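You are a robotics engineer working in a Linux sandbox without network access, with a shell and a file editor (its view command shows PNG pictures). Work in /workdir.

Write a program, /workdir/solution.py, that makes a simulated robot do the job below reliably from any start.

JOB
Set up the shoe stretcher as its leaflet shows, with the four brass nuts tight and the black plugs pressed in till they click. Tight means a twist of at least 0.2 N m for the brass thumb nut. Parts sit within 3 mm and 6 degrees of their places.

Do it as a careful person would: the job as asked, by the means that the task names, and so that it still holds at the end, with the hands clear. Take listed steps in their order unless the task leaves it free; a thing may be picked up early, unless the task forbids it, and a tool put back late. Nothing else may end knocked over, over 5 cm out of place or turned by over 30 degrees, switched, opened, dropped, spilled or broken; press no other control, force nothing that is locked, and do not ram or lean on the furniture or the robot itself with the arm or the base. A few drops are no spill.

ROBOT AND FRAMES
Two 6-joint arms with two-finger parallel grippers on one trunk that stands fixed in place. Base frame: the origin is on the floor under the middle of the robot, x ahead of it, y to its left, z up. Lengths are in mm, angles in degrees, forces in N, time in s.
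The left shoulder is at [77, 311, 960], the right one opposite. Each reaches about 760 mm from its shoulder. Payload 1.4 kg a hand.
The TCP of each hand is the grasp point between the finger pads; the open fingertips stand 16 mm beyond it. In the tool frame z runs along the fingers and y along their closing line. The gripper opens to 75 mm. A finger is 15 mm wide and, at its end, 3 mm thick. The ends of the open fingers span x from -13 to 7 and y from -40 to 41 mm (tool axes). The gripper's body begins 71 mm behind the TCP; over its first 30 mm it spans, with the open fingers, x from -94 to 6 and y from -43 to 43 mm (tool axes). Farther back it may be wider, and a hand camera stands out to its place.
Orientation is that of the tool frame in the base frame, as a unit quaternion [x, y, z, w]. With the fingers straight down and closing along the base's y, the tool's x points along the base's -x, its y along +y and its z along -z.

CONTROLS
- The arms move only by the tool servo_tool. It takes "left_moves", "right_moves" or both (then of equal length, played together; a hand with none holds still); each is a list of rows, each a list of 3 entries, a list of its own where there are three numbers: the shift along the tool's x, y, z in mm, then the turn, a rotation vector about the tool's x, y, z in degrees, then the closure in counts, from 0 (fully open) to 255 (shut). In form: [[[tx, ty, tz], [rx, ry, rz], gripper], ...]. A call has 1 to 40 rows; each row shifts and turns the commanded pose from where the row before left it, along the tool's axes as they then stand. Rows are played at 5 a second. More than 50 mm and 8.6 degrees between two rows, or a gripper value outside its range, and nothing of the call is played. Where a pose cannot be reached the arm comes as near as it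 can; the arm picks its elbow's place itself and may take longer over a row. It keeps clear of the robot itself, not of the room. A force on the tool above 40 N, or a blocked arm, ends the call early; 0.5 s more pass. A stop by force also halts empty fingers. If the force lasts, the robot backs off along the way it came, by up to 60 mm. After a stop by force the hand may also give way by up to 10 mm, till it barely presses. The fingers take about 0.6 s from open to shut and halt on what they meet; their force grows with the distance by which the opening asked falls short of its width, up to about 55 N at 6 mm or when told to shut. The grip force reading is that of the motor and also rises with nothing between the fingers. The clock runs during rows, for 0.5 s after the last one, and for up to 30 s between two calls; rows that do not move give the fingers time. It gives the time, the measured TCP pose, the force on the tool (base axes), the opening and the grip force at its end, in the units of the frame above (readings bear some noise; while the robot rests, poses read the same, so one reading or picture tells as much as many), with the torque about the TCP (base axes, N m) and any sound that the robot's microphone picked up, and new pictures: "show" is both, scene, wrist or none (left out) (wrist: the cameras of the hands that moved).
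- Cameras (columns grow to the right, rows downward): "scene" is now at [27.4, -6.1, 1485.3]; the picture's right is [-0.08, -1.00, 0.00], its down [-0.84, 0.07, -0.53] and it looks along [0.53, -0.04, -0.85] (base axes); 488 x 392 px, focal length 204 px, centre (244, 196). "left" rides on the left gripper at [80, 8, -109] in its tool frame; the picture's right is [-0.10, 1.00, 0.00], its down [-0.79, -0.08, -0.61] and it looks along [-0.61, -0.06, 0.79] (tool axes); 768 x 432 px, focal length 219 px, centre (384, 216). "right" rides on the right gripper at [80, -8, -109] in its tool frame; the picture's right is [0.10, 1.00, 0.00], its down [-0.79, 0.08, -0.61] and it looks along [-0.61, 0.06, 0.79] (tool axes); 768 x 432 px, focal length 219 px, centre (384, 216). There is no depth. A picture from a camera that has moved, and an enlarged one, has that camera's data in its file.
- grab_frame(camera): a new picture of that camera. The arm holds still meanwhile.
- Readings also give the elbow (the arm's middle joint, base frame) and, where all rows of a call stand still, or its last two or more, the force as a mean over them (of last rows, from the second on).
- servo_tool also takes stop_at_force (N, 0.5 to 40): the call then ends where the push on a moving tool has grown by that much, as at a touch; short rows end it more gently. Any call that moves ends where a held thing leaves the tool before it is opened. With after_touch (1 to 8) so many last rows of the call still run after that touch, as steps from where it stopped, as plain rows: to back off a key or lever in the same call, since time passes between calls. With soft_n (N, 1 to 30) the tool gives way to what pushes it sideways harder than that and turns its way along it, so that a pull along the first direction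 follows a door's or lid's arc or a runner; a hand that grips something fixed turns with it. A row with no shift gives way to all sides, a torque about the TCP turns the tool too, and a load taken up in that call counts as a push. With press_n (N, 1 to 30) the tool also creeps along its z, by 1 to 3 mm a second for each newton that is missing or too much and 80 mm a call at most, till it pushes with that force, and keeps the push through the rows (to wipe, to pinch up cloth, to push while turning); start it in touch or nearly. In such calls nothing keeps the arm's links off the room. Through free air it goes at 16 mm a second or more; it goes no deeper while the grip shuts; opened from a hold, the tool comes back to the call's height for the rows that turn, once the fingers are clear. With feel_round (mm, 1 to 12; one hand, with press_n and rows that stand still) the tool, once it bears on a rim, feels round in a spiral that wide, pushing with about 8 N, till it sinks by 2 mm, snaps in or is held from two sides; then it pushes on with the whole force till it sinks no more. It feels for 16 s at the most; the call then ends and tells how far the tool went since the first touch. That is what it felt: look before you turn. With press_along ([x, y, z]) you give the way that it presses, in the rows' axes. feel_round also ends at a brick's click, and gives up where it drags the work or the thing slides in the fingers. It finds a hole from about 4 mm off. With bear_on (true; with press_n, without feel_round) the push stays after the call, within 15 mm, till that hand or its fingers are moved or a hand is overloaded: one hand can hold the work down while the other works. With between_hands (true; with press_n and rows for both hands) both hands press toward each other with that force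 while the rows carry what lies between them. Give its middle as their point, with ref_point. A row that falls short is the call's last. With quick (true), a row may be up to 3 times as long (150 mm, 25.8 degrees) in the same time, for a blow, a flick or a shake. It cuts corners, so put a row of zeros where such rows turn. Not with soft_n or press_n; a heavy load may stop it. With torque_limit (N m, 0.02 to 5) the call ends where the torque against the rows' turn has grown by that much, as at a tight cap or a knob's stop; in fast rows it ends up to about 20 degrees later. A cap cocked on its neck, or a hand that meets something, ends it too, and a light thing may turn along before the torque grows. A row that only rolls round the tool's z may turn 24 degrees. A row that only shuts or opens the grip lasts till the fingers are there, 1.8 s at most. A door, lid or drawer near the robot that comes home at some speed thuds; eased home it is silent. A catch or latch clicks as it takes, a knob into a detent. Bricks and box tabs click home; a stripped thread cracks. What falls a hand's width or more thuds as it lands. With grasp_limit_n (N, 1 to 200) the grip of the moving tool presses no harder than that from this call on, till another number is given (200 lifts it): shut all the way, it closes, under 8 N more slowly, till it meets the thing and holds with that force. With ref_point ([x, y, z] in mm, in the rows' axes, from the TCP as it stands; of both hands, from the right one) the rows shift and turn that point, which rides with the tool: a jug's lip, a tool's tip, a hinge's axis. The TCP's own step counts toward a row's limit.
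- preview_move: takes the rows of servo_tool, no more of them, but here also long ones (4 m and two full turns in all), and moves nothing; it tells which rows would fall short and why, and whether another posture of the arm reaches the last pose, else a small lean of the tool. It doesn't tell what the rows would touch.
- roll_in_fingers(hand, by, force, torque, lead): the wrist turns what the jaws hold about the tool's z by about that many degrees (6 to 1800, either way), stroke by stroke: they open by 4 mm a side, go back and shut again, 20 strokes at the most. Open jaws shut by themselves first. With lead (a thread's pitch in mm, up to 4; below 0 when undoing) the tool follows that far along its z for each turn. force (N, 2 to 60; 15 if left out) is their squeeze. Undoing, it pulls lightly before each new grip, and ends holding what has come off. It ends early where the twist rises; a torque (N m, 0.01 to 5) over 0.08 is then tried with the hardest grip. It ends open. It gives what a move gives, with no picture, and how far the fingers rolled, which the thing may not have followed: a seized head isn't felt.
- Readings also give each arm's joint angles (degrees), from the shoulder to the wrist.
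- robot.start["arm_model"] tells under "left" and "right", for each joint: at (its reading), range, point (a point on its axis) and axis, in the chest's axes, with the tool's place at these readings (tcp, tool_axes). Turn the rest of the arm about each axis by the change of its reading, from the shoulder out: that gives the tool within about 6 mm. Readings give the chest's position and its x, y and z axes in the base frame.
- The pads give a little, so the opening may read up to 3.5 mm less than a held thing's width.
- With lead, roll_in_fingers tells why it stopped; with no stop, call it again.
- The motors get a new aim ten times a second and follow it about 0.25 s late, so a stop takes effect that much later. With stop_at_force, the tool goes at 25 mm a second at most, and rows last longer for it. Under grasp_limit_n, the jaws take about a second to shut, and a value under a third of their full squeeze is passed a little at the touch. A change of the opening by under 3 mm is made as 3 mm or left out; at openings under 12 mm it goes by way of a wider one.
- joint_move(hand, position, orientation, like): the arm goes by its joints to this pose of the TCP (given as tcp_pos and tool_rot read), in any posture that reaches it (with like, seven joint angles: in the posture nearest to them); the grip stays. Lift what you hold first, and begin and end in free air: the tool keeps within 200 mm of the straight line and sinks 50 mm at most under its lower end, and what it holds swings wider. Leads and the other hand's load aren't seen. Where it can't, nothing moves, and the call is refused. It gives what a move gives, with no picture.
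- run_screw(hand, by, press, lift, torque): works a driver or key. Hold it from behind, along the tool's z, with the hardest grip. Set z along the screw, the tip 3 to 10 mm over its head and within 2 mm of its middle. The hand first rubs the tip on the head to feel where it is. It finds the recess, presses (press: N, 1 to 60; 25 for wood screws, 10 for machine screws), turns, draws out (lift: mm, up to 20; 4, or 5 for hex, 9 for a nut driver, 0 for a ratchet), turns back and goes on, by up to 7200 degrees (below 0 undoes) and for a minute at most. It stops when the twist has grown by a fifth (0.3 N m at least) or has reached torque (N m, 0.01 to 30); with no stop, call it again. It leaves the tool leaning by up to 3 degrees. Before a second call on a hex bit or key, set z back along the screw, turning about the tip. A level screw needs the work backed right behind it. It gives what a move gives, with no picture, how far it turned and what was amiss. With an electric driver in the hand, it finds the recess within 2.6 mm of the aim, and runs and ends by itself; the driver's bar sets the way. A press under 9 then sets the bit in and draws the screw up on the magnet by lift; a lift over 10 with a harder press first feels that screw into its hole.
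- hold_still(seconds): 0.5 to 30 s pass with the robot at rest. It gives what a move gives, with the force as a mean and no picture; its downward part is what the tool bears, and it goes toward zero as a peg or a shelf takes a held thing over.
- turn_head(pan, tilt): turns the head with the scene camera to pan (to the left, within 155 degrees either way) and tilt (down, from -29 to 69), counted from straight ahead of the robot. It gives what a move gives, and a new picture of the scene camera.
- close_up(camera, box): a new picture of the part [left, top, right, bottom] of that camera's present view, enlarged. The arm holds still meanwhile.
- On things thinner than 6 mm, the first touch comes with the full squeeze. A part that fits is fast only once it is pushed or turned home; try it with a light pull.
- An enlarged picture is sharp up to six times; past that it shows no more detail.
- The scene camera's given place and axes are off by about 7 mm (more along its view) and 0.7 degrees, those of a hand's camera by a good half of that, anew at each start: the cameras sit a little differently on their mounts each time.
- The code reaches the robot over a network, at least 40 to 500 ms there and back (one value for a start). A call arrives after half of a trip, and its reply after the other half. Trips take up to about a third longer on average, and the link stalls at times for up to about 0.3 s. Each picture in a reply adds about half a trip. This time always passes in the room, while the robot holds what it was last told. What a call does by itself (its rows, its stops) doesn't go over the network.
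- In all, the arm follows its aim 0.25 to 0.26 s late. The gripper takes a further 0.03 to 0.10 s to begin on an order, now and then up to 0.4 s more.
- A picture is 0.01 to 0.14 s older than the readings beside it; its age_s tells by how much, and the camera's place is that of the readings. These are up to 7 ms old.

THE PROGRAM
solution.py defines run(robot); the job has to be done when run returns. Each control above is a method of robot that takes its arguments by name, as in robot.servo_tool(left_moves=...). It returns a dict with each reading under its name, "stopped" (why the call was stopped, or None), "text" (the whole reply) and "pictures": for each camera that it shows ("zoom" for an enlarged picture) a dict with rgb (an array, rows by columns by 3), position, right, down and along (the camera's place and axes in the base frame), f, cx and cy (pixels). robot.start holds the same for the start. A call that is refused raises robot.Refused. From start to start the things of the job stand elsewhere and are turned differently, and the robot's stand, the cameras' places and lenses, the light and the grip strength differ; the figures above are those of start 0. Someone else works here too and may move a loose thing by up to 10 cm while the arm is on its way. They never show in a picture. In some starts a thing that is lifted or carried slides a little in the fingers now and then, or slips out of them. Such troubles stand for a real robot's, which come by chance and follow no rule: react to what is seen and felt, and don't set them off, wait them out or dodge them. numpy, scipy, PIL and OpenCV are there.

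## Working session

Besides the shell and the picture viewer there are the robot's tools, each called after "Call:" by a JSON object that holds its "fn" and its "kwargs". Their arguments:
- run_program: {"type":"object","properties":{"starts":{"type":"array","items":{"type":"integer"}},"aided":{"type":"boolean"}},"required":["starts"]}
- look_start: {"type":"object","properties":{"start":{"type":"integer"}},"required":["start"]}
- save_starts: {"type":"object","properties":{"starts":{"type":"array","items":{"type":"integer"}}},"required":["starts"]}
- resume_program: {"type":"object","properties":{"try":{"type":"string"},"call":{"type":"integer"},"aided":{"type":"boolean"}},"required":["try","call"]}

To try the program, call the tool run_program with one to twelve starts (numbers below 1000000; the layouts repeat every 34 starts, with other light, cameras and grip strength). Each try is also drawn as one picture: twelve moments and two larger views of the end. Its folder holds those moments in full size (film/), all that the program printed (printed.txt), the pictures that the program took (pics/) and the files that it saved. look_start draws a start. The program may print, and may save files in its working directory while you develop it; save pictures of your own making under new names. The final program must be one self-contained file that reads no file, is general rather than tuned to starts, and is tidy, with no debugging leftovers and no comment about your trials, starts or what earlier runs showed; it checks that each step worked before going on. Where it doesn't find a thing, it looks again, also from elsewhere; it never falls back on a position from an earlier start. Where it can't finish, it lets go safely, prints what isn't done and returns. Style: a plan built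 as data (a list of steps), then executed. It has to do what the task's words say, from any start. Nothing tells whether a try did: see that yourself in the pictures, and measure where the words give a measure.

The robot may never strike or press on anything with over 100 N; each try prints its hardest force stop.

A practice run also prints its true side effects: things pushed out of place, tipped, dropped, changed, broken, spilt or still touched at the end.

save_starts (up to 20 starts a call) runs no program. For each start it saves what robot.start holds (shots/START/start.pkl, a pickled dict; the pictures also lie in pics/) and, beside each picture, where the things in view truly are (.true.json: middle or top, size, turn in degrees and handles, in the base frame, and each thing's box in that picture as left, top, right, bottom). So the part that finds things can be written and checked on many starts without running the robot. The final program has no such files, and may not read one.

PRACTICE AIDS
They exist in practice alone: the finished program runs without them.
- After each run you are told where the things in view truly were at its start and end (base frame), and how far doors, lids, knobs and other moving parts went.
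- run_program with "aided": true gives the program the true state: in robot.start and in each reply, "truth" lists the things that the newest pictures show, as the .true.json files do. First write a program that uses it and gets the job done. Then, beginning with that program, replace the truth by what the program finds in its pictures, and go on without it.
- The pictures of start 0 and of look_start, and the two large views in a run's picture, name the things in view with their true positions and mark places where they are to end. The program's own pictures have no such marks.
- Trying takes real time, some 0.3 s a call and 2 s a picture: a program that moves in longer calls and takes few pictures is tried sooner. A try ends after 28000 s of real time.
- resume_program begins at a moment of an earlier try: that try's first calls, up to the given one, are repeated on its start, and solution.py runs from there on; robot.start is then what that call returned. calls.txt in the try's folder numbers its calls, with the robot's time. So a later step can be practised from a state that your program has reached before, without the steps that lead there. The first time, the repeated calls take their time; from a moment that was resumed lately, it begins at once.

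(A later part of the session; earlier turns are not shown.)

```bash
cd /workdir; wc -l src/*; cat build.py; cat release.py; cat dev/stub.py
```

```text
   171 src/a_geometry.py
   129 src/b_shapes.py
   146 src/c_vision.py
   327 src/d_arm.py
   247 src/e_search.py
   216 src/f_room.py
   363 src/g_plans.py
   254 src/h_job.py
   479 src/i_hands.py
    89 src/z_plan.py
  2421 total
import glob,sys
src="".join(open(f).read() for f in sorted(glob.glob("/workdir/src/[a-z]_*.py")))
open(sys.argv[1] if len(sys.argv)>1 else "/workdir/dev/core.py","w").write(src)
"""dev only: writes the self-contained solution.py from src/, without the note() statements"""
import ast,glob,re,sys,subprocess
src="".join(open(f).read() for f in sorted(glob.glob("/workdir/src/[a-z]_*.py")))
lines=src.split("\n"); drop=set()
for n in ast.walk(ast.parse(src)):
    if isinstance(n,ast.Expr) and isinstance(n.value,ast.Call) and getattr(n.value.func,"id","")=="note": drop|=set(range(n.lineno-1,n.end_lineno))
    if isinstance(n,ast.FunctionDef) and n.name=="note": drop|=set(range(n.lineno-1,n.end_lineno+2))
out="\n".join(l for i,l in enumerate(lines) if i not in drop)
ast.parse(out); assert not re.search(r"\bnote\(",out)
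open(sys.argv[1] if len(sys.argv)>1 else "/workdir/solution.py","w").write(out); print(len(out.split("\n")),"lines")
import sys; sys.path.insert(0,"/workdir/dev")
from lab import *
def run(robot):
    go(robot)
```

```bash
cd /workdir; cat src/a_geometry.py src/b_shapes.py
```

```text
from collections import namedtuple
from itertools import product

import cv2
import numpy as np
from scipy import ndimage, stats
from scipy.spatial import ConvexHull
from scipy.spatial.transform import Rotation

# ---------------------------------------------------------------- geometry
# Poses are 4 x 4 matrices (or stacks of them); mm and degrees throughout.

DOWN = np.array([0, 0, -1.])


def unit(v):
    return v / np.maximum(np.linalg.norm(v, axis=-1, keepdims=True), 1e-12)


def ramp(x, zero, one):
    return np.clip((x - zero) / (one - zero), 0, 1)


def wrap(angle):
    return (angle + 180) % 360 - 180


def shift(x=0., y=0., z=0.):
    pose = np.zeros(np.broadcast(x, y, z).shape + (4, 4)) + np.eye(4)
    pose[..., 0, 3], pose[..., 1, 3], pose[..., 2, 3] = x, y, z
    return pose


def turn(axis, angle):
    i, j = {"x": (1, 2), "y": (2, 0), "z": (0, 1)}[axis]
    c, s = np.cos(np.radians(angle)), np.sin(np.radians(angle))
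    pose = np.zeros(np.shape(angle) + (4, 4)) + np.eye(4)
    pose[..., i, i], pose[..., i, j], pose[..., j, i], pose[..., j, j] = c, -s, s, c
    return pose


def frame(axes, origin):
    pose = np.zeros(np.shape(axes)[:-2] + (4, 4)) + np.eye(4)
    pose[..., :3, :3], pose[..., :3, 3] = axes, origin
    return pose


def inv(pose):
    axes = np.swapaxes(pose[..., :3, :3], -1, -2)
    return frame(axes, -(axes @ pose[..., :3, 3:])[..., 0])


def at(pose, points):
    return np.asarray(points, float) @ np.swapaxes(pose[..., :3, :3], -1, -2) + (
        pose[:3, 3] if pose.ndim == 2 else pose[..., None, :3, 3])


def twist(six):
    """The pose with this shift and rotation vector."""
    six = np.asarray(six, float)
    axes = Rotation.from_rotvec(six[..., 3:].reshape(-1, 3), degrees=True).as_matrix()
    return frame(axes.reshape(six.shape[:-1] + (3, 3)), six[..., :3])


def untwist(pose):
    vector = Rotation.from_matrix(pose[..., :3, :3].reshape(-1, 3, 3)).as_rotvec(degrees=True)
    return np.concatenate([pose[..., :3, 3], vector.reshape(pose.shape[:-2] + (3,))], -1)


def spread(*deviations):
    return np.diag(np.square(np.array(deviations, float)))


def carried(covariance, pose):
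    """The covariance of a small twist of a frame, as felt by a frame at pose in it."""
    axes, (x, y, z) = pose[:3, :3].T, np.radians(pose[:3, 3])
    lever = np.array([[0, z, -y], [-z, 0, x], [y, -x, 0]])
    carry = np.block([[axes, axes @ lever], [np.zeros((3, 3)), axes]])
    return carry @ covariance @ carry.T


def heading(pose):
    return np.degrees(np.arctan2(pose[..., 1, 0], pose[..., 0, 0]))


def lean(pose):
    return np.degrees(np.arccos(np.clip(pose[..., 2, 2], -1, 1)))


def circle(radius, z, x=0., y=0., n=24):
    a = np.arange(n) * 2 * np.pi / n
    return np.c_[x + radius * np.cos(a), y + radius * np.sin(a), np.full(n, float(z))]


def lathe(profile, x=0., y=0., n=24):
    return np.vstack([circle(radius, z, x, y, n) for radius, z in profile])


def box(xs, ys, zs):
    return np.array([(x, y, z) for x in xs for y in ys for z in zs], float)


def ball(radius, centre, n=30):
    z, around = np.linspace(-1, 1, n), np.arange(n) * 2.4
    return centre + radius * np.c_[np.sqrt(1 - z * z) * np.cos(around), np.sqrt(1 - z * z) * np.sin(around), z]


class Solid:
    """A convex piece, with points sampled along its edges."""

    def __init__(self, points, stuff=None, step=2.):
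        hull = ConvexHull(points)
        self.stuff, self.points = stuff, hull.points[hull.vertices]
        self.planes = hull.equations[np.unique(hull.equations.round(4), axis=0, return_index=True)[1]]
        self.centre = (self.points.min(0) + self.points.max(0)) / 2
        self.radius = np.linalg.norm(self.points - self.centre, axis=1).max()
        face, k = np.nonzero(hull.neighbors > np.arange(len(hull.neighbors))[:, None])
        one, two = hull.equations[face, :3], hull.equations[hull.neighbors[face, k], :3]
        a, b = (hull.points[hull.simplices[face, (k + i) % 3]] for i in (1, 2))
        length = np.linalg.norm(b - a, axis=1)
        count = np.ceil(length / step).astype(int) * ((one * two).sum(1) < 1 - 1e-7)
        edge = np.repeat(np.arange(len(a)), count)
        part = (np.arange(len(edge)) - np.repeat(np.cumsum(count) - count, count) + .5) / count[edge]
        self.samples = a[edge] + part[:, None] * (b - a)[edge]
        self.along, self.length = unit(b - a)[edge], length[edge] / count[edge]
        self.one, self.two = one[edge], two[edge]

    def outline(self, eye):
        """Points, directions, outward directions and lengths of the outline as seen from eye."""
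        ray = eye - self.samples
        k = ((self.one * ray).sum(1) > 0) != ((self.two * ray).sum(1) > 0)
        return self.samples[k], self.along[k], (self.one + self.two)[k], self.length[k]

    def chord(self, point, direction):
        """How far a line through a point runs within the piece."""
        rate = self.planes[:, :3] @ direction + 1e-9
        t = -(self.planes @ np.append(point, 1)) / rate
        return t[rate > 0].min() - t[rate < 0].max()

    def hides(self, eye, points, grow):
        ray = points - eye
        t = np.clip(((self.centre - eye) * ray).sum(1) / (ray * ray).sum(1), 0, 1)
        near = np.linalg.norm(eye + t[:, None] * ray - self.centre, axis=1) < self.radius + grow
        if near.any():
            rate = ray[near] @ self.planes[:, :3].T
            rate[np.abs(rate) < 1e-9] = 1e-9
            t = (grow - self.planes[:, :3] @ eye - self.planes[:, 3]) / rate
            near[near] = np.where(rate < 0, t, 0).max(1) < np.minimum(np.where(rate > 0, t, 1).min(1), 1)
        return near


class Shape:
    """Convex pieces, and holes (x, y, radius) in a top face of height top(x); the wide ones go right through."""

    def __init__(self, solids, holes=(), top=None):
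        self.solids, self.holes = solids, np.array(holes, float).reshape(-1, 3)
        self.points = np.vstack([solid.points for solid in solids])
        self.centre = (self.points.min(0) + self.points.max(0)) / 2
        self.radius = np.linalg.norm(self.points - self.centre, axis=1).max()
        self.top, self.mouths = top, []
        for x, y, radius in holes:
            for up in (1, 0) if radius > 4 else (1,):
                rim, out = circle(radius, 0, x, y, 16), circle(1, 0, n=16)
                rim[:, 2] = up * top(rim[:, 0])
                out[:, 2] = up * top(rim[:, 0] + out[:, 0]) - rim[:, 2]
                along = unit(np.roll(rim, -1, 0) - np.roll(rim, 1, 0))
                self.mouths.append((2 * up - 1, (rim, along, out, np.full(16, radius * np.pi / 8))))

    def rims(self, eye):
        """Points, directions, outward directions and lengths of each hole's rim that faces eye."""
        return [rim for facing, rim in self.mouths if facing * unit(eye - rim[0][0])[2] > .25]


# ---------------------------------------------------------------- the kit
# The world frame is the base plate's: origin in the middle of its top, x away from the robot.
# A wooden or metal part has its origin at the foot of its rear hole and x toward its toe.

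TABLE = -17.
PIN_HOLE, PLUG_HOLE = 4.45, 3.35
STRETCHER = 66.
HEEL_POST, INSTEP_POST, POST_TOP = -108., -8., 62.
DOWEL_TOP, PIN_TOP = 38.6, 16.6
INNER_PIN, OUTER_PIN = (-3., 39.), (-3., 95.)


def block(stuff, outline, height, slopes, rounding, holes, side=1):
    """A prism whose top falls off from given x on and whose upper edge is rounded."""
    def top(x):
        return height - sum(slope * np.maximum(0, x - start) for start, slope in slopes) + 0 * x

    rim = np.array(outline, float)
    ahead = unit(np.roll(rim, -1, 0) - rim)
    behind = np.roll(ahead, 1, 0)
    out = (ahead + behind)[:, ::-1] * (-1, 1) / (1 + (ahead * behind).sum(1))[:, None]
    out /= np.maximum(1, np.linalg.norm(out, axis=1, keepdims=True) / 1.5)
    layers = [np.c_[rim, 0 * rim[:, 0]]]
    for inset, drop in ((0, 1), (.3, .3), (1, 0)) if rounding[0] > 1 else ((0, 1), (1, 0)):
        ring = rim - inset * rounding[0] * out
        layers.append(np.c_[ring, top(ring[:, 0]) - drop * rounding[1]])
    return Shape([Solid(np.vstack(layers) * (1, side, 1), stuff)], [(x, side * y, r) for x, y, r in holes], top)


def bevelled(shape, start, slope):
    """A block with its top cut off by a plane that falls from x = start on."""
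    def top(x):
        return shape.top(x) - slope * np.maximum(0, x - start)

    points = shape.points
    over = points[:, 2] - shape.top(start) + slope * (points[:, 0] - start)
    above, below = over > 0, over <= 0
    part = over[above, None] / (over[above, None] - over[below])
    cut = points[above, None] + part[..., None] * (points[below] - points[above, None])
    return Shape([Solid(np.vstack([points[below], cut.reshape(-1, 3)]), shape.solids[0].stuff)], shape.holes, top)


def mirrored(half):
    return half + [(x, -y) for x, y in half[::-1] if y]


def outer_toe(side):
    outline = [(-17.3, 2), (-14.2, 11.8), (.1, 14.2), (21, 17.5), (35.5, 18.8), (50.2, 18.4), (66.5, 16),
               (78.2, 12.9), (89.9, 8.7), (100.5, 3.7), (110.8, -2.3), (123.1, -12), (129.4, -22),
               (128.6, -26.8), (101.2, -27.4), (74.4, -26.8), (59.8, -25.3), (47.1, -23.3), (19.4, -18.4),
               (-.8, -13.8), (-13.3, -7.6)]
    holes = [(0, 0, PIN_HOLE), (95, -11, PIN_HOLE), (59.3, 0, PLUG_HOLE)]
    return block("wood", outline, 26, [(70, .08), (104, .12)], (4.6, 3.1), holes, side)


def inner_toe(side):
    outline = [(-17.2, 1), (-14.5, 6.8), (-1.1, 12.1), (19.1, 17), (46.2, 21.3), (62.7, 23.6), (75.9, 24.2),
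               (100, 24.5), (123.1, 24), (135.2, 22.7), (136.2, 7.7), (128.2, -3), (117, -9.4), (106, -13.7),
               (92.6, -15.9), (79.8, -17), (69, -17.2), (54.5, -17.3), (37.8, -16.5), (9.3, -12.9), (-14.6, -9)]
    holes = [(0, 0, PIN_HOLE), (101, 5, PIN_HOLE), (67.2, .7, PLUG_HOLE)]
    return block("wood", outline, 26, [(76, .09), (92, .1)], (3.7, 2.8), holes, side)


HEEL = mirrored([(-26.1, 0), (-25.1, 9.6), (-22.3, 17), (-17.1, 22.8), (-9.4, 26.3), (0, 28.2), (11, 29),
                 (28.6, 28.9), (42.7, 28.3), (45.5, 16), (46, 0)])
INSTEP = mirrored([(-18.3, 0), (-17.5, 11.5), (-14.3, 20.9), (-8.8, 26.8), (-1.5, 29.2), (12, 28.9), (21.8, 28.1),
                   (34.9, 24.3), (42.1, 18.1), (45.6, 8.4), (46.1, 0)])
HEEL_HOLES = [(0, 0, PIN_HOLE), (24, 0, PIN_HOLE)]
INSTEP_HOLES = [(0, 0, PIN_HOLE), (22, 0, PIN_HOLE)]

SHAPES = {
    "heel riser": block("blue", HEEL, 12, [], (.5, .5), HEEL_HOLES),
    "heel block": block("wood", HEEL, 34, [], (7.7, 6.8), HEEL_HOLES),
    "instep block": bevelled(block("brown", INSTEP, 20, [], (8, 5.5), INSTEP_HOLES), 14.9, .29),
    "wedge": block("grey", mirrored([(-12.1, 13.6), (31.1, 6.6)]), 26, [], (.6, .7), INSTEP_HOLES),
    "plug stand": block("grey", mirrored([(-17.3, 12), (-16.1, 14.8), (-13.3, 16), (63.3, 16), (66.1, 14.8), (67.3, 12)]),
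                       17, [], (.6, .7), [(0, 0, 3.6), (50, 0, 3.6)]),
    "left inner toe": inner_toe(1),
    "right inner toe": inner_toe(-1),
    "left outer toe": outer_toe(1),
    "right outer toe": outer_toe(-1),
    # The plug's origin is under its head, the nut's in its lower face.
    "plug": Shape([Solid(lathe([(9, 0), (9, 7.8), (7.1, 11.2), (3.3, 12.7), (.5, 13)]), "black", 1.5),
                   Solid(lathe([(3, 0), (3, -8), (1.9, -9.1)], n=12), "black", 1.5)]),
    "nut": Shape([Solid(lathe([(13.5, 4.4), (13.5, 13.3), (12.8, 14)]), "brass", 1.5),
                  Solid(lathe([(8.2, 0), (8.2, 4.9)]), "brass", 1.5)], [(0, 0, 4.25)], lambda x: 14 + 0 * x),
}

NEEDED = [kind for kind in SHAPES if kind != "plug stand"]

PINS = [(x, side * y, top) for side in (1, -1) for x, y, top in (
    (HEEL_POST, STRETCHER, POST_TOP), (HEEL_POST + 24, STRETCHER, DOWEL_TOP),
    (INSTEP_POST, STRETCHER, POST_TOP), (INSTEP_POST + 22, STRETCHER, DOWEL_TOP),
    (*INNER_PIN, PIN_TOP), (98, 44, PIN_TOP), (*OUTER_PIN, PIN_TOP), (92, 84, PIN_TOP))]


def base_plate():
    slab = [lathe([(15, TABLE), (15, -.7), (14.3, 0)], x, y, 16) for x in (-135, 135) for y in (-110, 110)]
    tips = [lathe([(4, top - 15)] * (top == POST_TOP) + [(3.9, top - 1.55), (3.1, top)], x, y, 16)
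            for x, y, top in PINS]
    return Shape([Solid(np.vstack(slab), "red", 4)] + [Solid(tip, "steel") for tip in tips])


PLATE = base_plate()
FITTINGS = Shape([Solid(lathe([(4, 0), (4, top)], x, y, 8)) for x, y, top in PINS]
                 + [Solid(box((-58, -26), (y - 6, y + 6), (0, 12))) for y in (STRETCHER, -STRETCHER)]
                 + [Solid(lathe([(6, 0), (6, 4)], x, 0, 8)) for x in (-135, 135)])


def finger(side, gap):
    """The tip, the root and the rear wing of a finger, from sections (z, x from, x to, inside, outside)."""
    pieces = ([(16, -2.8, 5, .5, 2.2), (14.8, -4.9, 6, .1, 2.8), (4, -14.4, 6, 0, 5.3), (-13, -29.8, 5.9, .8, 7.9)],
              [(-13, -29.8, 5.9, .8, 7.9), (-33, -49, 6, 1.8, 16), (-55, -70, 6, 3, 24), (-66, -70, 6, 3, 24)],
              [(-42, -66, -50, 2, 19), (-52, -94, -50, 3, 24), (-66, -94, -50, 3, 24)])
    return [np.vstack([box((a, b), side * (gap / 2 + np.array([inside, outside])), (z,))
                       for z, a, b, inside, outside in piece]) for piece in pieces]


PALM = box((-94, 6.5), (-42, 42), (-56, -86))


def hand_shape(gap):
    return Shape([Solid(piece) for side in (1, -1) for piece in finger(side, gap)] + [Solid(PALM)])


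def fingers_shape(gap):
    return Shape([Solid(piece, "black") for side in (1, -1) for piece in finger(side, gap)[:2]])
```

```bash
cd /workdir; cat src/g_plans.py
```

```text
# ---------------------------------------------------------------- planning grasps and ways

ROOM_COST = np.array([np.inf, 14, 6, 3, 1.6, 1, .5, .25, .1, 0])
OPENINGS = ((15, .2), (11, .5), (8, 1), (5.5, 2.5))
REGRASP, QUARTER_TURN, HOVER = 2.5, 8., 40.
BITE = (-2, 0, 9)
TILTS = np.arange(-30, 56, 5)
# Where along a part its sides are gripped, and how far above its underside the fingertips end.
GRIPS = {"heel riser": ((14, 4, 28), (2.5,)), "heel block": ((14, 4, 28), (12, 19)), "instep block": ((10, 2), (3,)),
         "wedge": ((-8, 8), (9, 15)), "inner toe": ((62, 50, 74), (8, 13)), "outer toe": ((45, 56, 34), (8, 13))}


def square_holds(kind):
    """Firm holds on a resting part: x, y, the fingers' heading, their tilts, the tips' height, and a cost."""
    if kind == "nut":
        return [(x, 0, 0, TILTS, low, .4 * (x != 0) + .6 * (low > 4)) for x in (0, -4, 3) for low in (3.5, 6.5)]
    if kind == "plug":
        return [(-6, 0, 180, (-35, -33), 2.2, 0), (-1, 0, 0, (48, 52, 55), 2.2, .5)]
    xs, lows = GRIPS[kind.replace("left ", "").replace("right ", "")]
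    solid = SHAPES[kind].solids[0]
    rim, found = solid.samples[(solid.samples[:, 2] < .1) & (np.abs(solid.along[:, 0]) > .7)], []
    for rank, x in enumerate(xs):
        near = rim[np.abs(rim[:, 0] - x) < 7]
        slope, y = np.mean([np.polyfit(side[:, 0] - x, side[:, 1], 1) for side in (near[near[:, 1] > 0], near[near[:, 1] < 0])], 0)
        found += [(x, y, np.degrees(slope) + back, TILTS, low, .3 * rank + .4 * (low > lows[0]))
                  for back in (0, 180) for low in lows]
    if kind == "wedge":
        found += [(9.5, 0, yaw, TILTS, low, .4 * (low > lows[0]) - .5) for yaw in (90, 270) for low in lows]
    middle = SHAPES[kind].centre
    return [(x - middle[0], y - middle[1], *rest) for x, y, *rest in found]


def rough_holds(kind):
    """Holds that only serve to move a part to a better place: as above, and a sideways lean."""
    lowest = {"plug": 2.5, "nut": 3.5}.get(kind) or square_holds(kind)[0][4]
    ends = (0, -5) if kind == "plug" else (0, -5, 5) if kind == "nut" else (0, -7, 7, -14, 14)
    variants = [*product(ends, (0,), (0, 3.5)), *product((0,), (12, -12) if kind == "plug" else (12, -12, 24, -24), (0,))]
    yaws = {"nut": [0], "plug": range(0, 360, 15), "wedge": range(0, 360, 15), "instep block": range(0, 360, 15)}.get(
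        kind, [back + skew for back in (0, 180) for skew in (-24, -12, 0, 12, 24)])
    for yaw, (ahead, aside, higher) in product(yaws, variants):
        skew = min(abs(wrap(2 * yaw)) / 2, 12 + abs(wrap(4 * yaw)) / 4)
        cost = .3 + min(skew / 6, 3) + abs(aside) / 4 + abs(ahead) / 5 + higher / 3.5
        yield (*(ahead * turn("z", yaw)[:2, 0]), yaw, (-28, -15, -5, 10, 25, 40, 50, 55), lowest + higher, cost, aside)


def turning_holds(points):
    """Holds on a part that lies the wrong way up, across wherever it is narrowest."""
    yaws, top = np.arange(0, 360, 5), points[:, 2].max()
    lengths, widths = np.ptp(at(turn("z", -yaws), points), axis=1).T[:2]
    narrow = (widths < ndimage.minimum_filter(widths, 5, mode="wrap") + .02) & (widths < 66)
    for yaw, length in zip(yaws[narrow], lengths[narrow]):
        for ahead, low in product((0, -.2, .2), {2.5, max(top / 2 - 5, 2.5), max(top - 14, 2.5)}):
            yield (*(ahead * min(length, 70) * turn("z", yaw)[:2, 0]), yaw, (-35, -25, -10, 10, 25, 40, 52), low, 3 * abs(ahead), 0)


class Grasps:
    """The poses of the tool in a part's frame that grip it as it lies; a firm one is square enough to fit the part with."""

    def __init__(self, kind, tip=np.eye(4)):
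        lying, rows = RESTING[kind] @ tip, []
        points = at(lying, SURFACES[kind])
        if lean(tip) > 1:
            holds = [(*hold, False) for hold in turning_holds(points)]
        else:
            holds = [(*hold, 0, True) for hold in square_holds(kind)] + [(*hold, False) for hold in rough_holds(kind)]
        for x, y, yaw, tilts, low, cost, aside, firm in holds:
            place = shift(x, y) @ turn("z", yaw)
            local = at(inv(place), points)
            across = local[np.abs(local[:, 0]) < 35, 1]
            width = np.ptp(across) + 10 * np.radians(abs(aside)) * (kind != "plug")
            for hand in turn("x", aside) @ hand_pose(0, np.array(tilts)):
                lowest = at(hand, box((-5, 6.5), (-width / 2 - 8, width / 2 + 8), (16,)))[:, 2].min()
                bite = at(hand, BITE)
                pose = place @ shift(-bite[0], (across.min() + across.max()) / 2 - bite[1], low - lowest) @ hand
                grasp = inv(lying) @ pose
                slips = lean(tip) > 1 and all(SHAPES[kind].solids[0].chord(pad, grasp[:3, 1]) < width - 5
                                              for pad in at(grasp, [(3, 0, 12), (-4, 0, 12)]))
                if at(pose, (0, 0, 16))[2] < points[:, 2].max() - 5:
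                    rows.append((grasp, width, cost + 15 * slips, firm))
        self.pose, self.width, self.cost, self.firm = (np.array(column) for column in zip(*rows))


SURFACES = {kind: np.vstack([np.vstack([solid.points, solid.samples[::3], solid.centre]) for solid in shape.solids])
            for kind, shape in SHAPES.items()}
GRASPS = {kind: Grasps(kind) for kind in NEEDED}


def catches(kind, seat):
    """The heights above its seat at which a part can catch on a pin or on the edge of a hole."""
    if kind == "plug":
        return [9.1]
    if "toe" in kind:
        return [PIN_TOP, PIN_TOP - 6]
    return [top - seat[2, 3] for top in (POST_TOP, 46, DOWEL_TOP)[:1 if kind == "nut" else 3]]


def spins(kind, seated):
    """The turns about its own axis that leave a part as it is, as far as a grasp goes."""
    return turn("z", np.arange(0, 360, 15. if seated else 10.) if kind == "nut" or kind == "plug" and seated else np.zeros(1))


def assess(arm, relief, tools, width, rise=HOVER):
    """What it costs to come straight down to each tool pose, and how wide the fingers should be there."""
    cost, gap = np.full(tools.shape[:-2], np.inf), np.zeros(tools.shape[:-2])
    q = arm.calibration.joints(tools)
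    ok = within(q) & (tools[..., 2, 2] < -.2)
    above = q.copy()
    above[ok] = arm.calibration.joints(shift(z=rise) @ tools[ok])
    ok &= within(above)
    width = np.broadcast_to(width, ok.shape)
    for k in np.array_split(np.argwhere(ok), ok.sum() // 1000 + 1):
        k = tuple(k.T)
        frames = arm.calibration.frames(q[k])
        body = ROOM_COST[body_room(arm, relief, frames)]
        reach = np.linalg.norm(finger_points(0.)[:, ::2], axis=1)
        gaps = np.minimum([width[k] + more for more, _ in OPENINGS], 75)
        fingers = [ROOM_COST[relief.room(at(frames[6], finger_points(wide)), 1 + reach / 50, ramp(reach, 40, 200))]
                   + extra + 3 * ramp(wide - width[k], more, 0) + np.where(wide < width[k] + 2, np.inf, 0)
                   for wide, (more, extra) in zip(gaps, OPENINGS)]
        limits = np.minimum(np.minimum(q[k], above[k]) - LOWEST, HIGHEST - np.maximum(q[k], above[k]))
        cramped = 2 * ramp(limits[:, 2:], 14, 3).max(1) + 3 * ramp(np.minimum(q[k], above[k])[:, 2], 50, 32)
        steep = (np.degrees(np.arccos(np.clip(-frames[6][:, 2, 2], -1, 1))) / 55) ** 2 + .3 * frames[6][:, 2, 0].clip(0)
        gap[k] = np.take_along_axis(gaps, np.argmin(fingers, 0)[None], 0)[0]
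        own = ROOM_COST[own_room(arm, q[k] + lag(arm.sign, q[k], np.tanh(2 * (q[k] - above[k]))), gap[k])]
        cost[k] = np.maximum(body + np.min(fingers, 0), own) + cramped + steep
    for failed in arm.shunned:
        like = (tools[..., :3, :3] * failed[:3, :3]).sum((-1, -2)) > 1 + 2 * np.cos(np.radians(20))
        cost += 3 * (like & (np.linalg.norm((tools - failed)[..., :3, 3], axis=-1) < 25))
    return cost, gap


def best_spin(arm, relief, kind, poses, grasps, widths, seated=False):
    """For each pose of a part and each grasp: the cost, the tool's pose and the opening."""
    tools = poses[:, None, None] @ spins(kind, seated)[:, None] @ grasps
    if seated:
        cost, gap = assess(arm, relief, shift(z=4 * (kind == "plug")) @ tools, widths, max(HOVER, catches(kind, poses[0])[0] + 25))
    else:
        cost, gap = assess(arm, relief, tools, widths)
    i, j = np.indices((len(poses), len(grasps)))
    k = cost.argmin(1)
    return cost[i, k, j], tools[i, k, j], gap[i, k, j]


def grip_costs(room, relief, part):
    """What it costs to take a part where it lies, by arm and grasp."""
    grasps = GRASPS[part.kind]
    return np.array([best_spin(arm, relief, part.kind, part.pose[None], inv(part.tip) @ grasps.pose, grasps.width)[0][0]
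                     for arm in room.arms]) + grasps.cost


class Route:
    """The cheapest way of a part to its goal: which hand takes it how, and where it may be set down on the way.

    The goal is a seat, or several places on the table. Reluctance is an added cost for each arm."""

    def __init__(self, room, relief, part, goal, reluctance=(0, 0)):
        kind, grasps = part.kind, GRASPS[part.kind]
        holds = inv(part.tip) @ grasps.pose

        def costs(poses, wanted, holds=grasps.pose, seated=False):
            """By arm, pose and grasp."""
            table = np.full((len(room.arms), len(poses), len(grasps.cost)), np.inf)
            for arm, row, k in zip(room.arms, table, np.broadcast_to(wanted, table.shape[::2])):
                if k.any():
                    row[:, k] = best_spin(arm, relief, kind, poses, holds[k], grasps.width[k], seated)[0]
            return table

        def cheapest(table, count):
            return np.isfinite(table) & (table <= np.sort(table, None)[count])

        def laying():
            return (costs(shift(z=3) @ self.stops, cheapest(take, 30), holds) + self.rest[:, None]).min(1, initial=np.inf)

        take = grip_costs(room, relief, part) + np.array(reluctance)[:, None]
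        if goal.ndim == 3:
            self.stops, self.rest = goal, costs(goal, grasps.firm & (grasps.cost < .3)).min((0, 2))
            total = take + laying()
        else:
            self.stops, self.rest = np.zeros((0, 4, 4)), np.zeros(0)
            fit = costs(goal[None], grasps.firm, seated=True)[:, 0] + grasps.cost
            total = take + (fit if lean(part.tip) < 1 else np.inf)
        if goal.ndim == 2 and total.min() > 3 + REGRASP and np.isfinite(take).any():
            stops = room.stops(relief, kind)
            rest = (costs(stops, cheapest(fit, 7)) + fit[:, None]).min((0, 2)) + REGRASP
            best = np.argsort(rest)[:40]
            self.stops, self.rest = stops[best], rest[best]
            total = np.minimum(total, take + laying())
            for stride, enough in ((len(stops) // 45 * 2 + 1, 6 + 2 * REGRASP), (1, 25)):
                if total.min() > enough:
                    k = np.r_[best[:15], np.arange(len(stops))[::stride]]
                    self.stops, self.rest = stops[k], rest[k]
                    legs = costs(self.stops, grasps.cost < .4)
                    for _ in range(2):
                        onward = (legs + self.rest[:, None]).min(1, keepdims=True, initial=np.inf)
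                        self.rest = np.minimum(self.rest, (legs + onward).min((0, 2)) + REGRASP)
                    total = np.minimum(total, take + laying())
        a, g = np.unravel_index(total.argmin(), total.shape)
        self.cost, self.arm, self.grasp, self.width = total[a, g], room.arms[a], holds[g], grasps.width[g]
        self.firm = grasps.firm[g] and lean(part.tip) < 1
        _, self.tool, self.gap = (x[0, 0] for x in best_spin(self.arm, relief, kind, part.pose[None], holds[g, None], self.width))


def releases(arm, kind, grasp, width):
    """With each of DOWNS pointing down: what it costs to let go of a part, and how high over the table it then is."""
    hand = at(grasp, np.vstack([finger_points(width + OPENINGS[2][0]), hand_points(arm)]))
    height = np.maximum((hand @ DOWNS.T).max(0) + 6 - (SHAPES[kind].points @ DOWNS.T).max(0), 3)
    aside, ahead = (DOWNS @ grasp[:3, 1:3]).T
    cost = QUARTER_TURN * LIES[kind].turns + (height + LIES[kind].drop) / 6 + 2 * np.abs(aside)
    return np.where(ahead > .3, cost, np.inf), height


class Turn:
    """The cheapest way to take a part that lies the wrong way up, so that it can be let go nearer to its proper side."""

    firm, stops, rest = False, (), 0.

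    def __init__(self, room, relief, part, reluctance):
        grasps = Grasps(part.kind, part.tip)
        tools = part.pose @ grasps.pose
        costs, gaps = np.swapaxes([assess(arm, relief, tools, grasps.width) for arm in room.arms], 0, 1)
        costs += grasps.cost + np.array(reluctance)[:, None]
        for g in np.flatnonzero(np.isfinite(costs).any(0)):
            costs[:, g] += releases(room.arms[0], part.kind, grasps.pose[g], grasps.width[g])[0].min() - QUARTER_TURN
        a, g = np.unravel_index(costs.argmin(), costs.shape)
        self.cost, self.arm, self.tool, self.gap = costs[a, g], room.arms[a], tools[g], gaps[a, g]
        self.grasp, self.width = grasps.pose[g], grasps.width[g]


def tips_on(point, tilts):
    """Tool poses that set the lowest edge of the shut fingertips on a point."""
    hands = hand_pose(np.arange(0, 360, 15.)[:, None], np.array(tilts, float)).reshape(-1, 4, 4)
    tips = at(hands, [(2, 0, 16)])[:, 0]
    tips[:, 2] = at(hands, [(-2.8, 0, 16), (5, 0, 16)])[..., 2].min(1)
    return shift(*(point - tips).T) @ hands


class Drag:
    """The cheapest way to slide a part to where it can be gripped, with a finger laid over its edge."""

    COST, SHUT = 9., -3.
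    WAYS = (turn("z", np.arange(0, 360, 15.))[:, None, :3, 0] * np.array([25, 45, 70, 100, 140, 190])[:, None]).reshape(-1, 3)

    def __init__(self, room, relief, part, reluctance=(0, 0)):
        self.cost, self.arm, self.gap = np.inf, room.arms[0], 0.
        (tools, pulls, levers), ways, grasps = self.contacts(part), self.free_ways(room, relief, part), GRASPS[part.kind]
        k = grasps.cost < (4 if part.kind == "plug" else .5)
        ends = shift(*ways.T) @ part.pose @ inv(part.tip)
        onward = np.min([(best_spin(arm, relief, part.kind, ends, grasps.pose[k], grasps.width[k])[0] + grasps.cost[k]).min(1)
                         for arm in room.arms], 0) + np.linalg.norm(ways, axis=1) / 40 + self.COST
        for arm, added in zip(room.arms, reluctance):
            first = assess(arm, relief, tools, self.SHUT, 25)[0]
            for rest, way in sorted(zip(onward + added, ways), key=lambda pair: pair[0]):
                askew = 1 - pulls @ unit(way)
                askew = np.where(askew < .2, 10 * askew + np.abs(np.cross(levers, unit(way))[:, 2]) / 5, np.inf)
                easy = np.argsort(first + askew)[:12]
                if rest + (first + askew).min() < self.cost:
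                    path = shift(*np.linspace(0 * way, way, 9).T)[:, None] @ tools[easy]
                    cost = rest + askew[easy] + assess(arm, relief, path, self.SHUT, 25)[0].max(0)
                    if cost.min() < self.cost:
                        self.cost, self.arm, self.tool, self.way = cost.min(), arm, tools[easy[cost.argmin()]], way

    @staticmethod
    def contacts(part):
        """Tool poses that touch the part, the way in which each pulls it, and where it touches, from the part's middle."""
        points, tools, pulls, levers = at(part.pose, SURFACES[part.kind]), [], [], []
        for side in (1, -1):
            hands = hand_pose(np.arange(0, 360, 7.5)[:, None], np.arange(14, 68, 4.)).reshape(-1, 4, 4) @ turn("z", 90 * side)
            faces = at(hands, [(0, -.98 * side, .19)])[:, 0]
            depth = faces @ points.T
            touching = ramp(depth - depth.min(1, keepdims=True), 2.5, 0)
            touched = touching @ points / touching.sum(1, keepdims=True)
            touched += faces * (depth.min(1) - (touched * faces).sum(1))[:, None]
            tools.append(shift(*touched.T) @ hands @ shift(4, 5.3 * side, -4))
            pulls.append(unit(faces * (1, 1, 0)))
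            levers.append(touched - part.middle())
        return np.vstack(tools), np.vstack(pulls), np.vstack(levers)

    def free_ways(self, room, relief, part):
        points = at(part.pose, SURFACES[part.kind]) + np.linspace(0, 1, 12)[:, None, None, None] * self.WAYS[:, None]
        overlaps = (relief.heights.ravel()[relief.cells(points)] > 10 * TABLE + 20).sum(-1)
        safe = room.inside(part.middle() + self.WAYS) >= min(room.inside(part.middle()), 40)
        return self.WAYS[(overlaps <= overlaps[0]).all(0) & (overlaps[-1] == 0) & safe]


def best_move(room, relief, part, goal, reluctance=(0, 0)):
    route = Turn(room, relief, part, reluctance) if part.tumbled() else Route(room, relief, part, goal, reluctance)
    if route.cost < Drag.COST + 4 + 4 * (part.kind == "plug") or rise(part.kind, part.pose @ inv(part.tip)) > 1:
        return route
    return min(route, Drag(room, relief, part, reluctance), key=lambda move: move.cost)


def in_the_way(room, part, seat, cost):
    """The loose parts without which a part could be brought to its seat for clearly less than this cost."""
    def distance(other):
        return np.linalg.norm(other.middle() - part.middle()) - other.shape.radius

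    def cost_without(others):
        return best_move(room, room.relief(part, *others), part, seat).cost

    near = [other for kind in NEEDED for other in room.loose(kind) if other is not part and distance(other) < 200]
    least = cost_without(near)
    if not least < cost - 6:
        return []
    for other in sorted(near, key=distance, reverse=True):
        if len(near) > 1 and cost_without(set(near) - {other}) < least + 2.5:
            near.remove(other)
    return near


def hand_room(arm, relief, q, gap, held):
    """The margins that the hand, and the points that it holds, keep on their way at these joint angles."""
    frames = arm.calibration.frames(q)
    fingers = relief.room(at(frames[6], np.vstack([finger_points(gap), held])), 3, 1)
    return np.where(within(q, 1), np.min([fingers, body_room(arm, relief, frames), own_room(arm, q, gap)], 0), -1)


def plan_way(arm, relief, end, gap, held):
    """Joint angles from where the arm stands to end: straight up, low over or round whatever is between, and straight down."""
    def climb(q):
        tool = arm.calibration.frames(q)[6]
        path = arm.calibration.joints(shift(z=np.arange(0, 170, 10.)) @ tool)
        path += q - path[0] if within(path[0], -5) else 0
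        path[0] = q
        room = np.minimum(hand_room(arm, relief, np.nan_to_num(path), gap, held), len(Relief.MARGINS))
        room[1:][np.cumsum(~within(path[1:], 1)) > 0] = -2
        return path[:room.argmax() + 1], max(room.max(), 0)

    def drawn_in(q, radius):
        tool = arm.calibration.frames(q)[6]
        inward = (arm.shoulder() - tool[:3, 3]) * (1, 1, 0)
        nearer = arm.calibration.joints(shift(*inward * max(1 - radius / np.linalg.norm(inward), 0)) @ tool)
        return nearer if within(nearer, 5) else q

    def cross(corners, spare):
        """The way through these corners, lifted by the shoulder where it has to be, and its greatest height."""
        lifts = np.arange(0, 60, 2.)[:, None] * (0, -1, 0, 0, 0, 0)
        path = np.vstack([corners[:1], *(arm.swing_path(a, b, 15) for a, b in zip(corners, corners[1:]))])
        way = np.arange(len(path))
        wanted = np.minimum(np.minimum(first + way // 2, last + way[::-1] // 2), len(Relief.MARGINS)) - spare
        clear = np.array([hand_room(arm, relief, q + lifts, gap, held) for q in path]) >= wanted[:, None]
        lift = np.where(clear.any(1), clear.argmax(1), np.inf)
        lift = (lift[:, None] - np.maximum(np.abs(way[:, None] - way) - 1, 0)).max(0)
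        if not (np.isfinite(lift).all() and clear[way, lift.astype(int)].all()):
            return None, np.inf
        path = path + lifts[lift.astype(int)]
        return path, arm.calibration.frames(path)[6][:, 2, 3].max()

    (up, first), (down, last) = climb(arm.q), climb(end)
    ends = np.array([up[-1], down[-1]])
    low = max(arm.calibration.frames(ends)[6][:, 2, 3].max() + 20, 125)
    detours = [[], *([drawn_in(q, radius) for q in ends] for radius in (500, 420, 340)), [np.r_[q[0], PARKED[1:4], q[4:]] for q in ends]]
    for spare in (0, 2, 4, 9):
        over, least = None, np.inf
        for detour in detours:
            path, height = cross(np.array([ends[0], *detour, ends[1]]), spare) if least > low else (None, np.inf)
            if height < least - 15:
                over, least = path, height
        if over is not None:
            return np.vstack([up[1:][::-2][::-1], arm.swing_path(up[-1], over[0]), over[1:][::-2][::-1],
                              arm.swing_path(over[-1], down[-1]), down[:-1][::2][::-1]])
    raise Trouble("no way for the hand was found")
```

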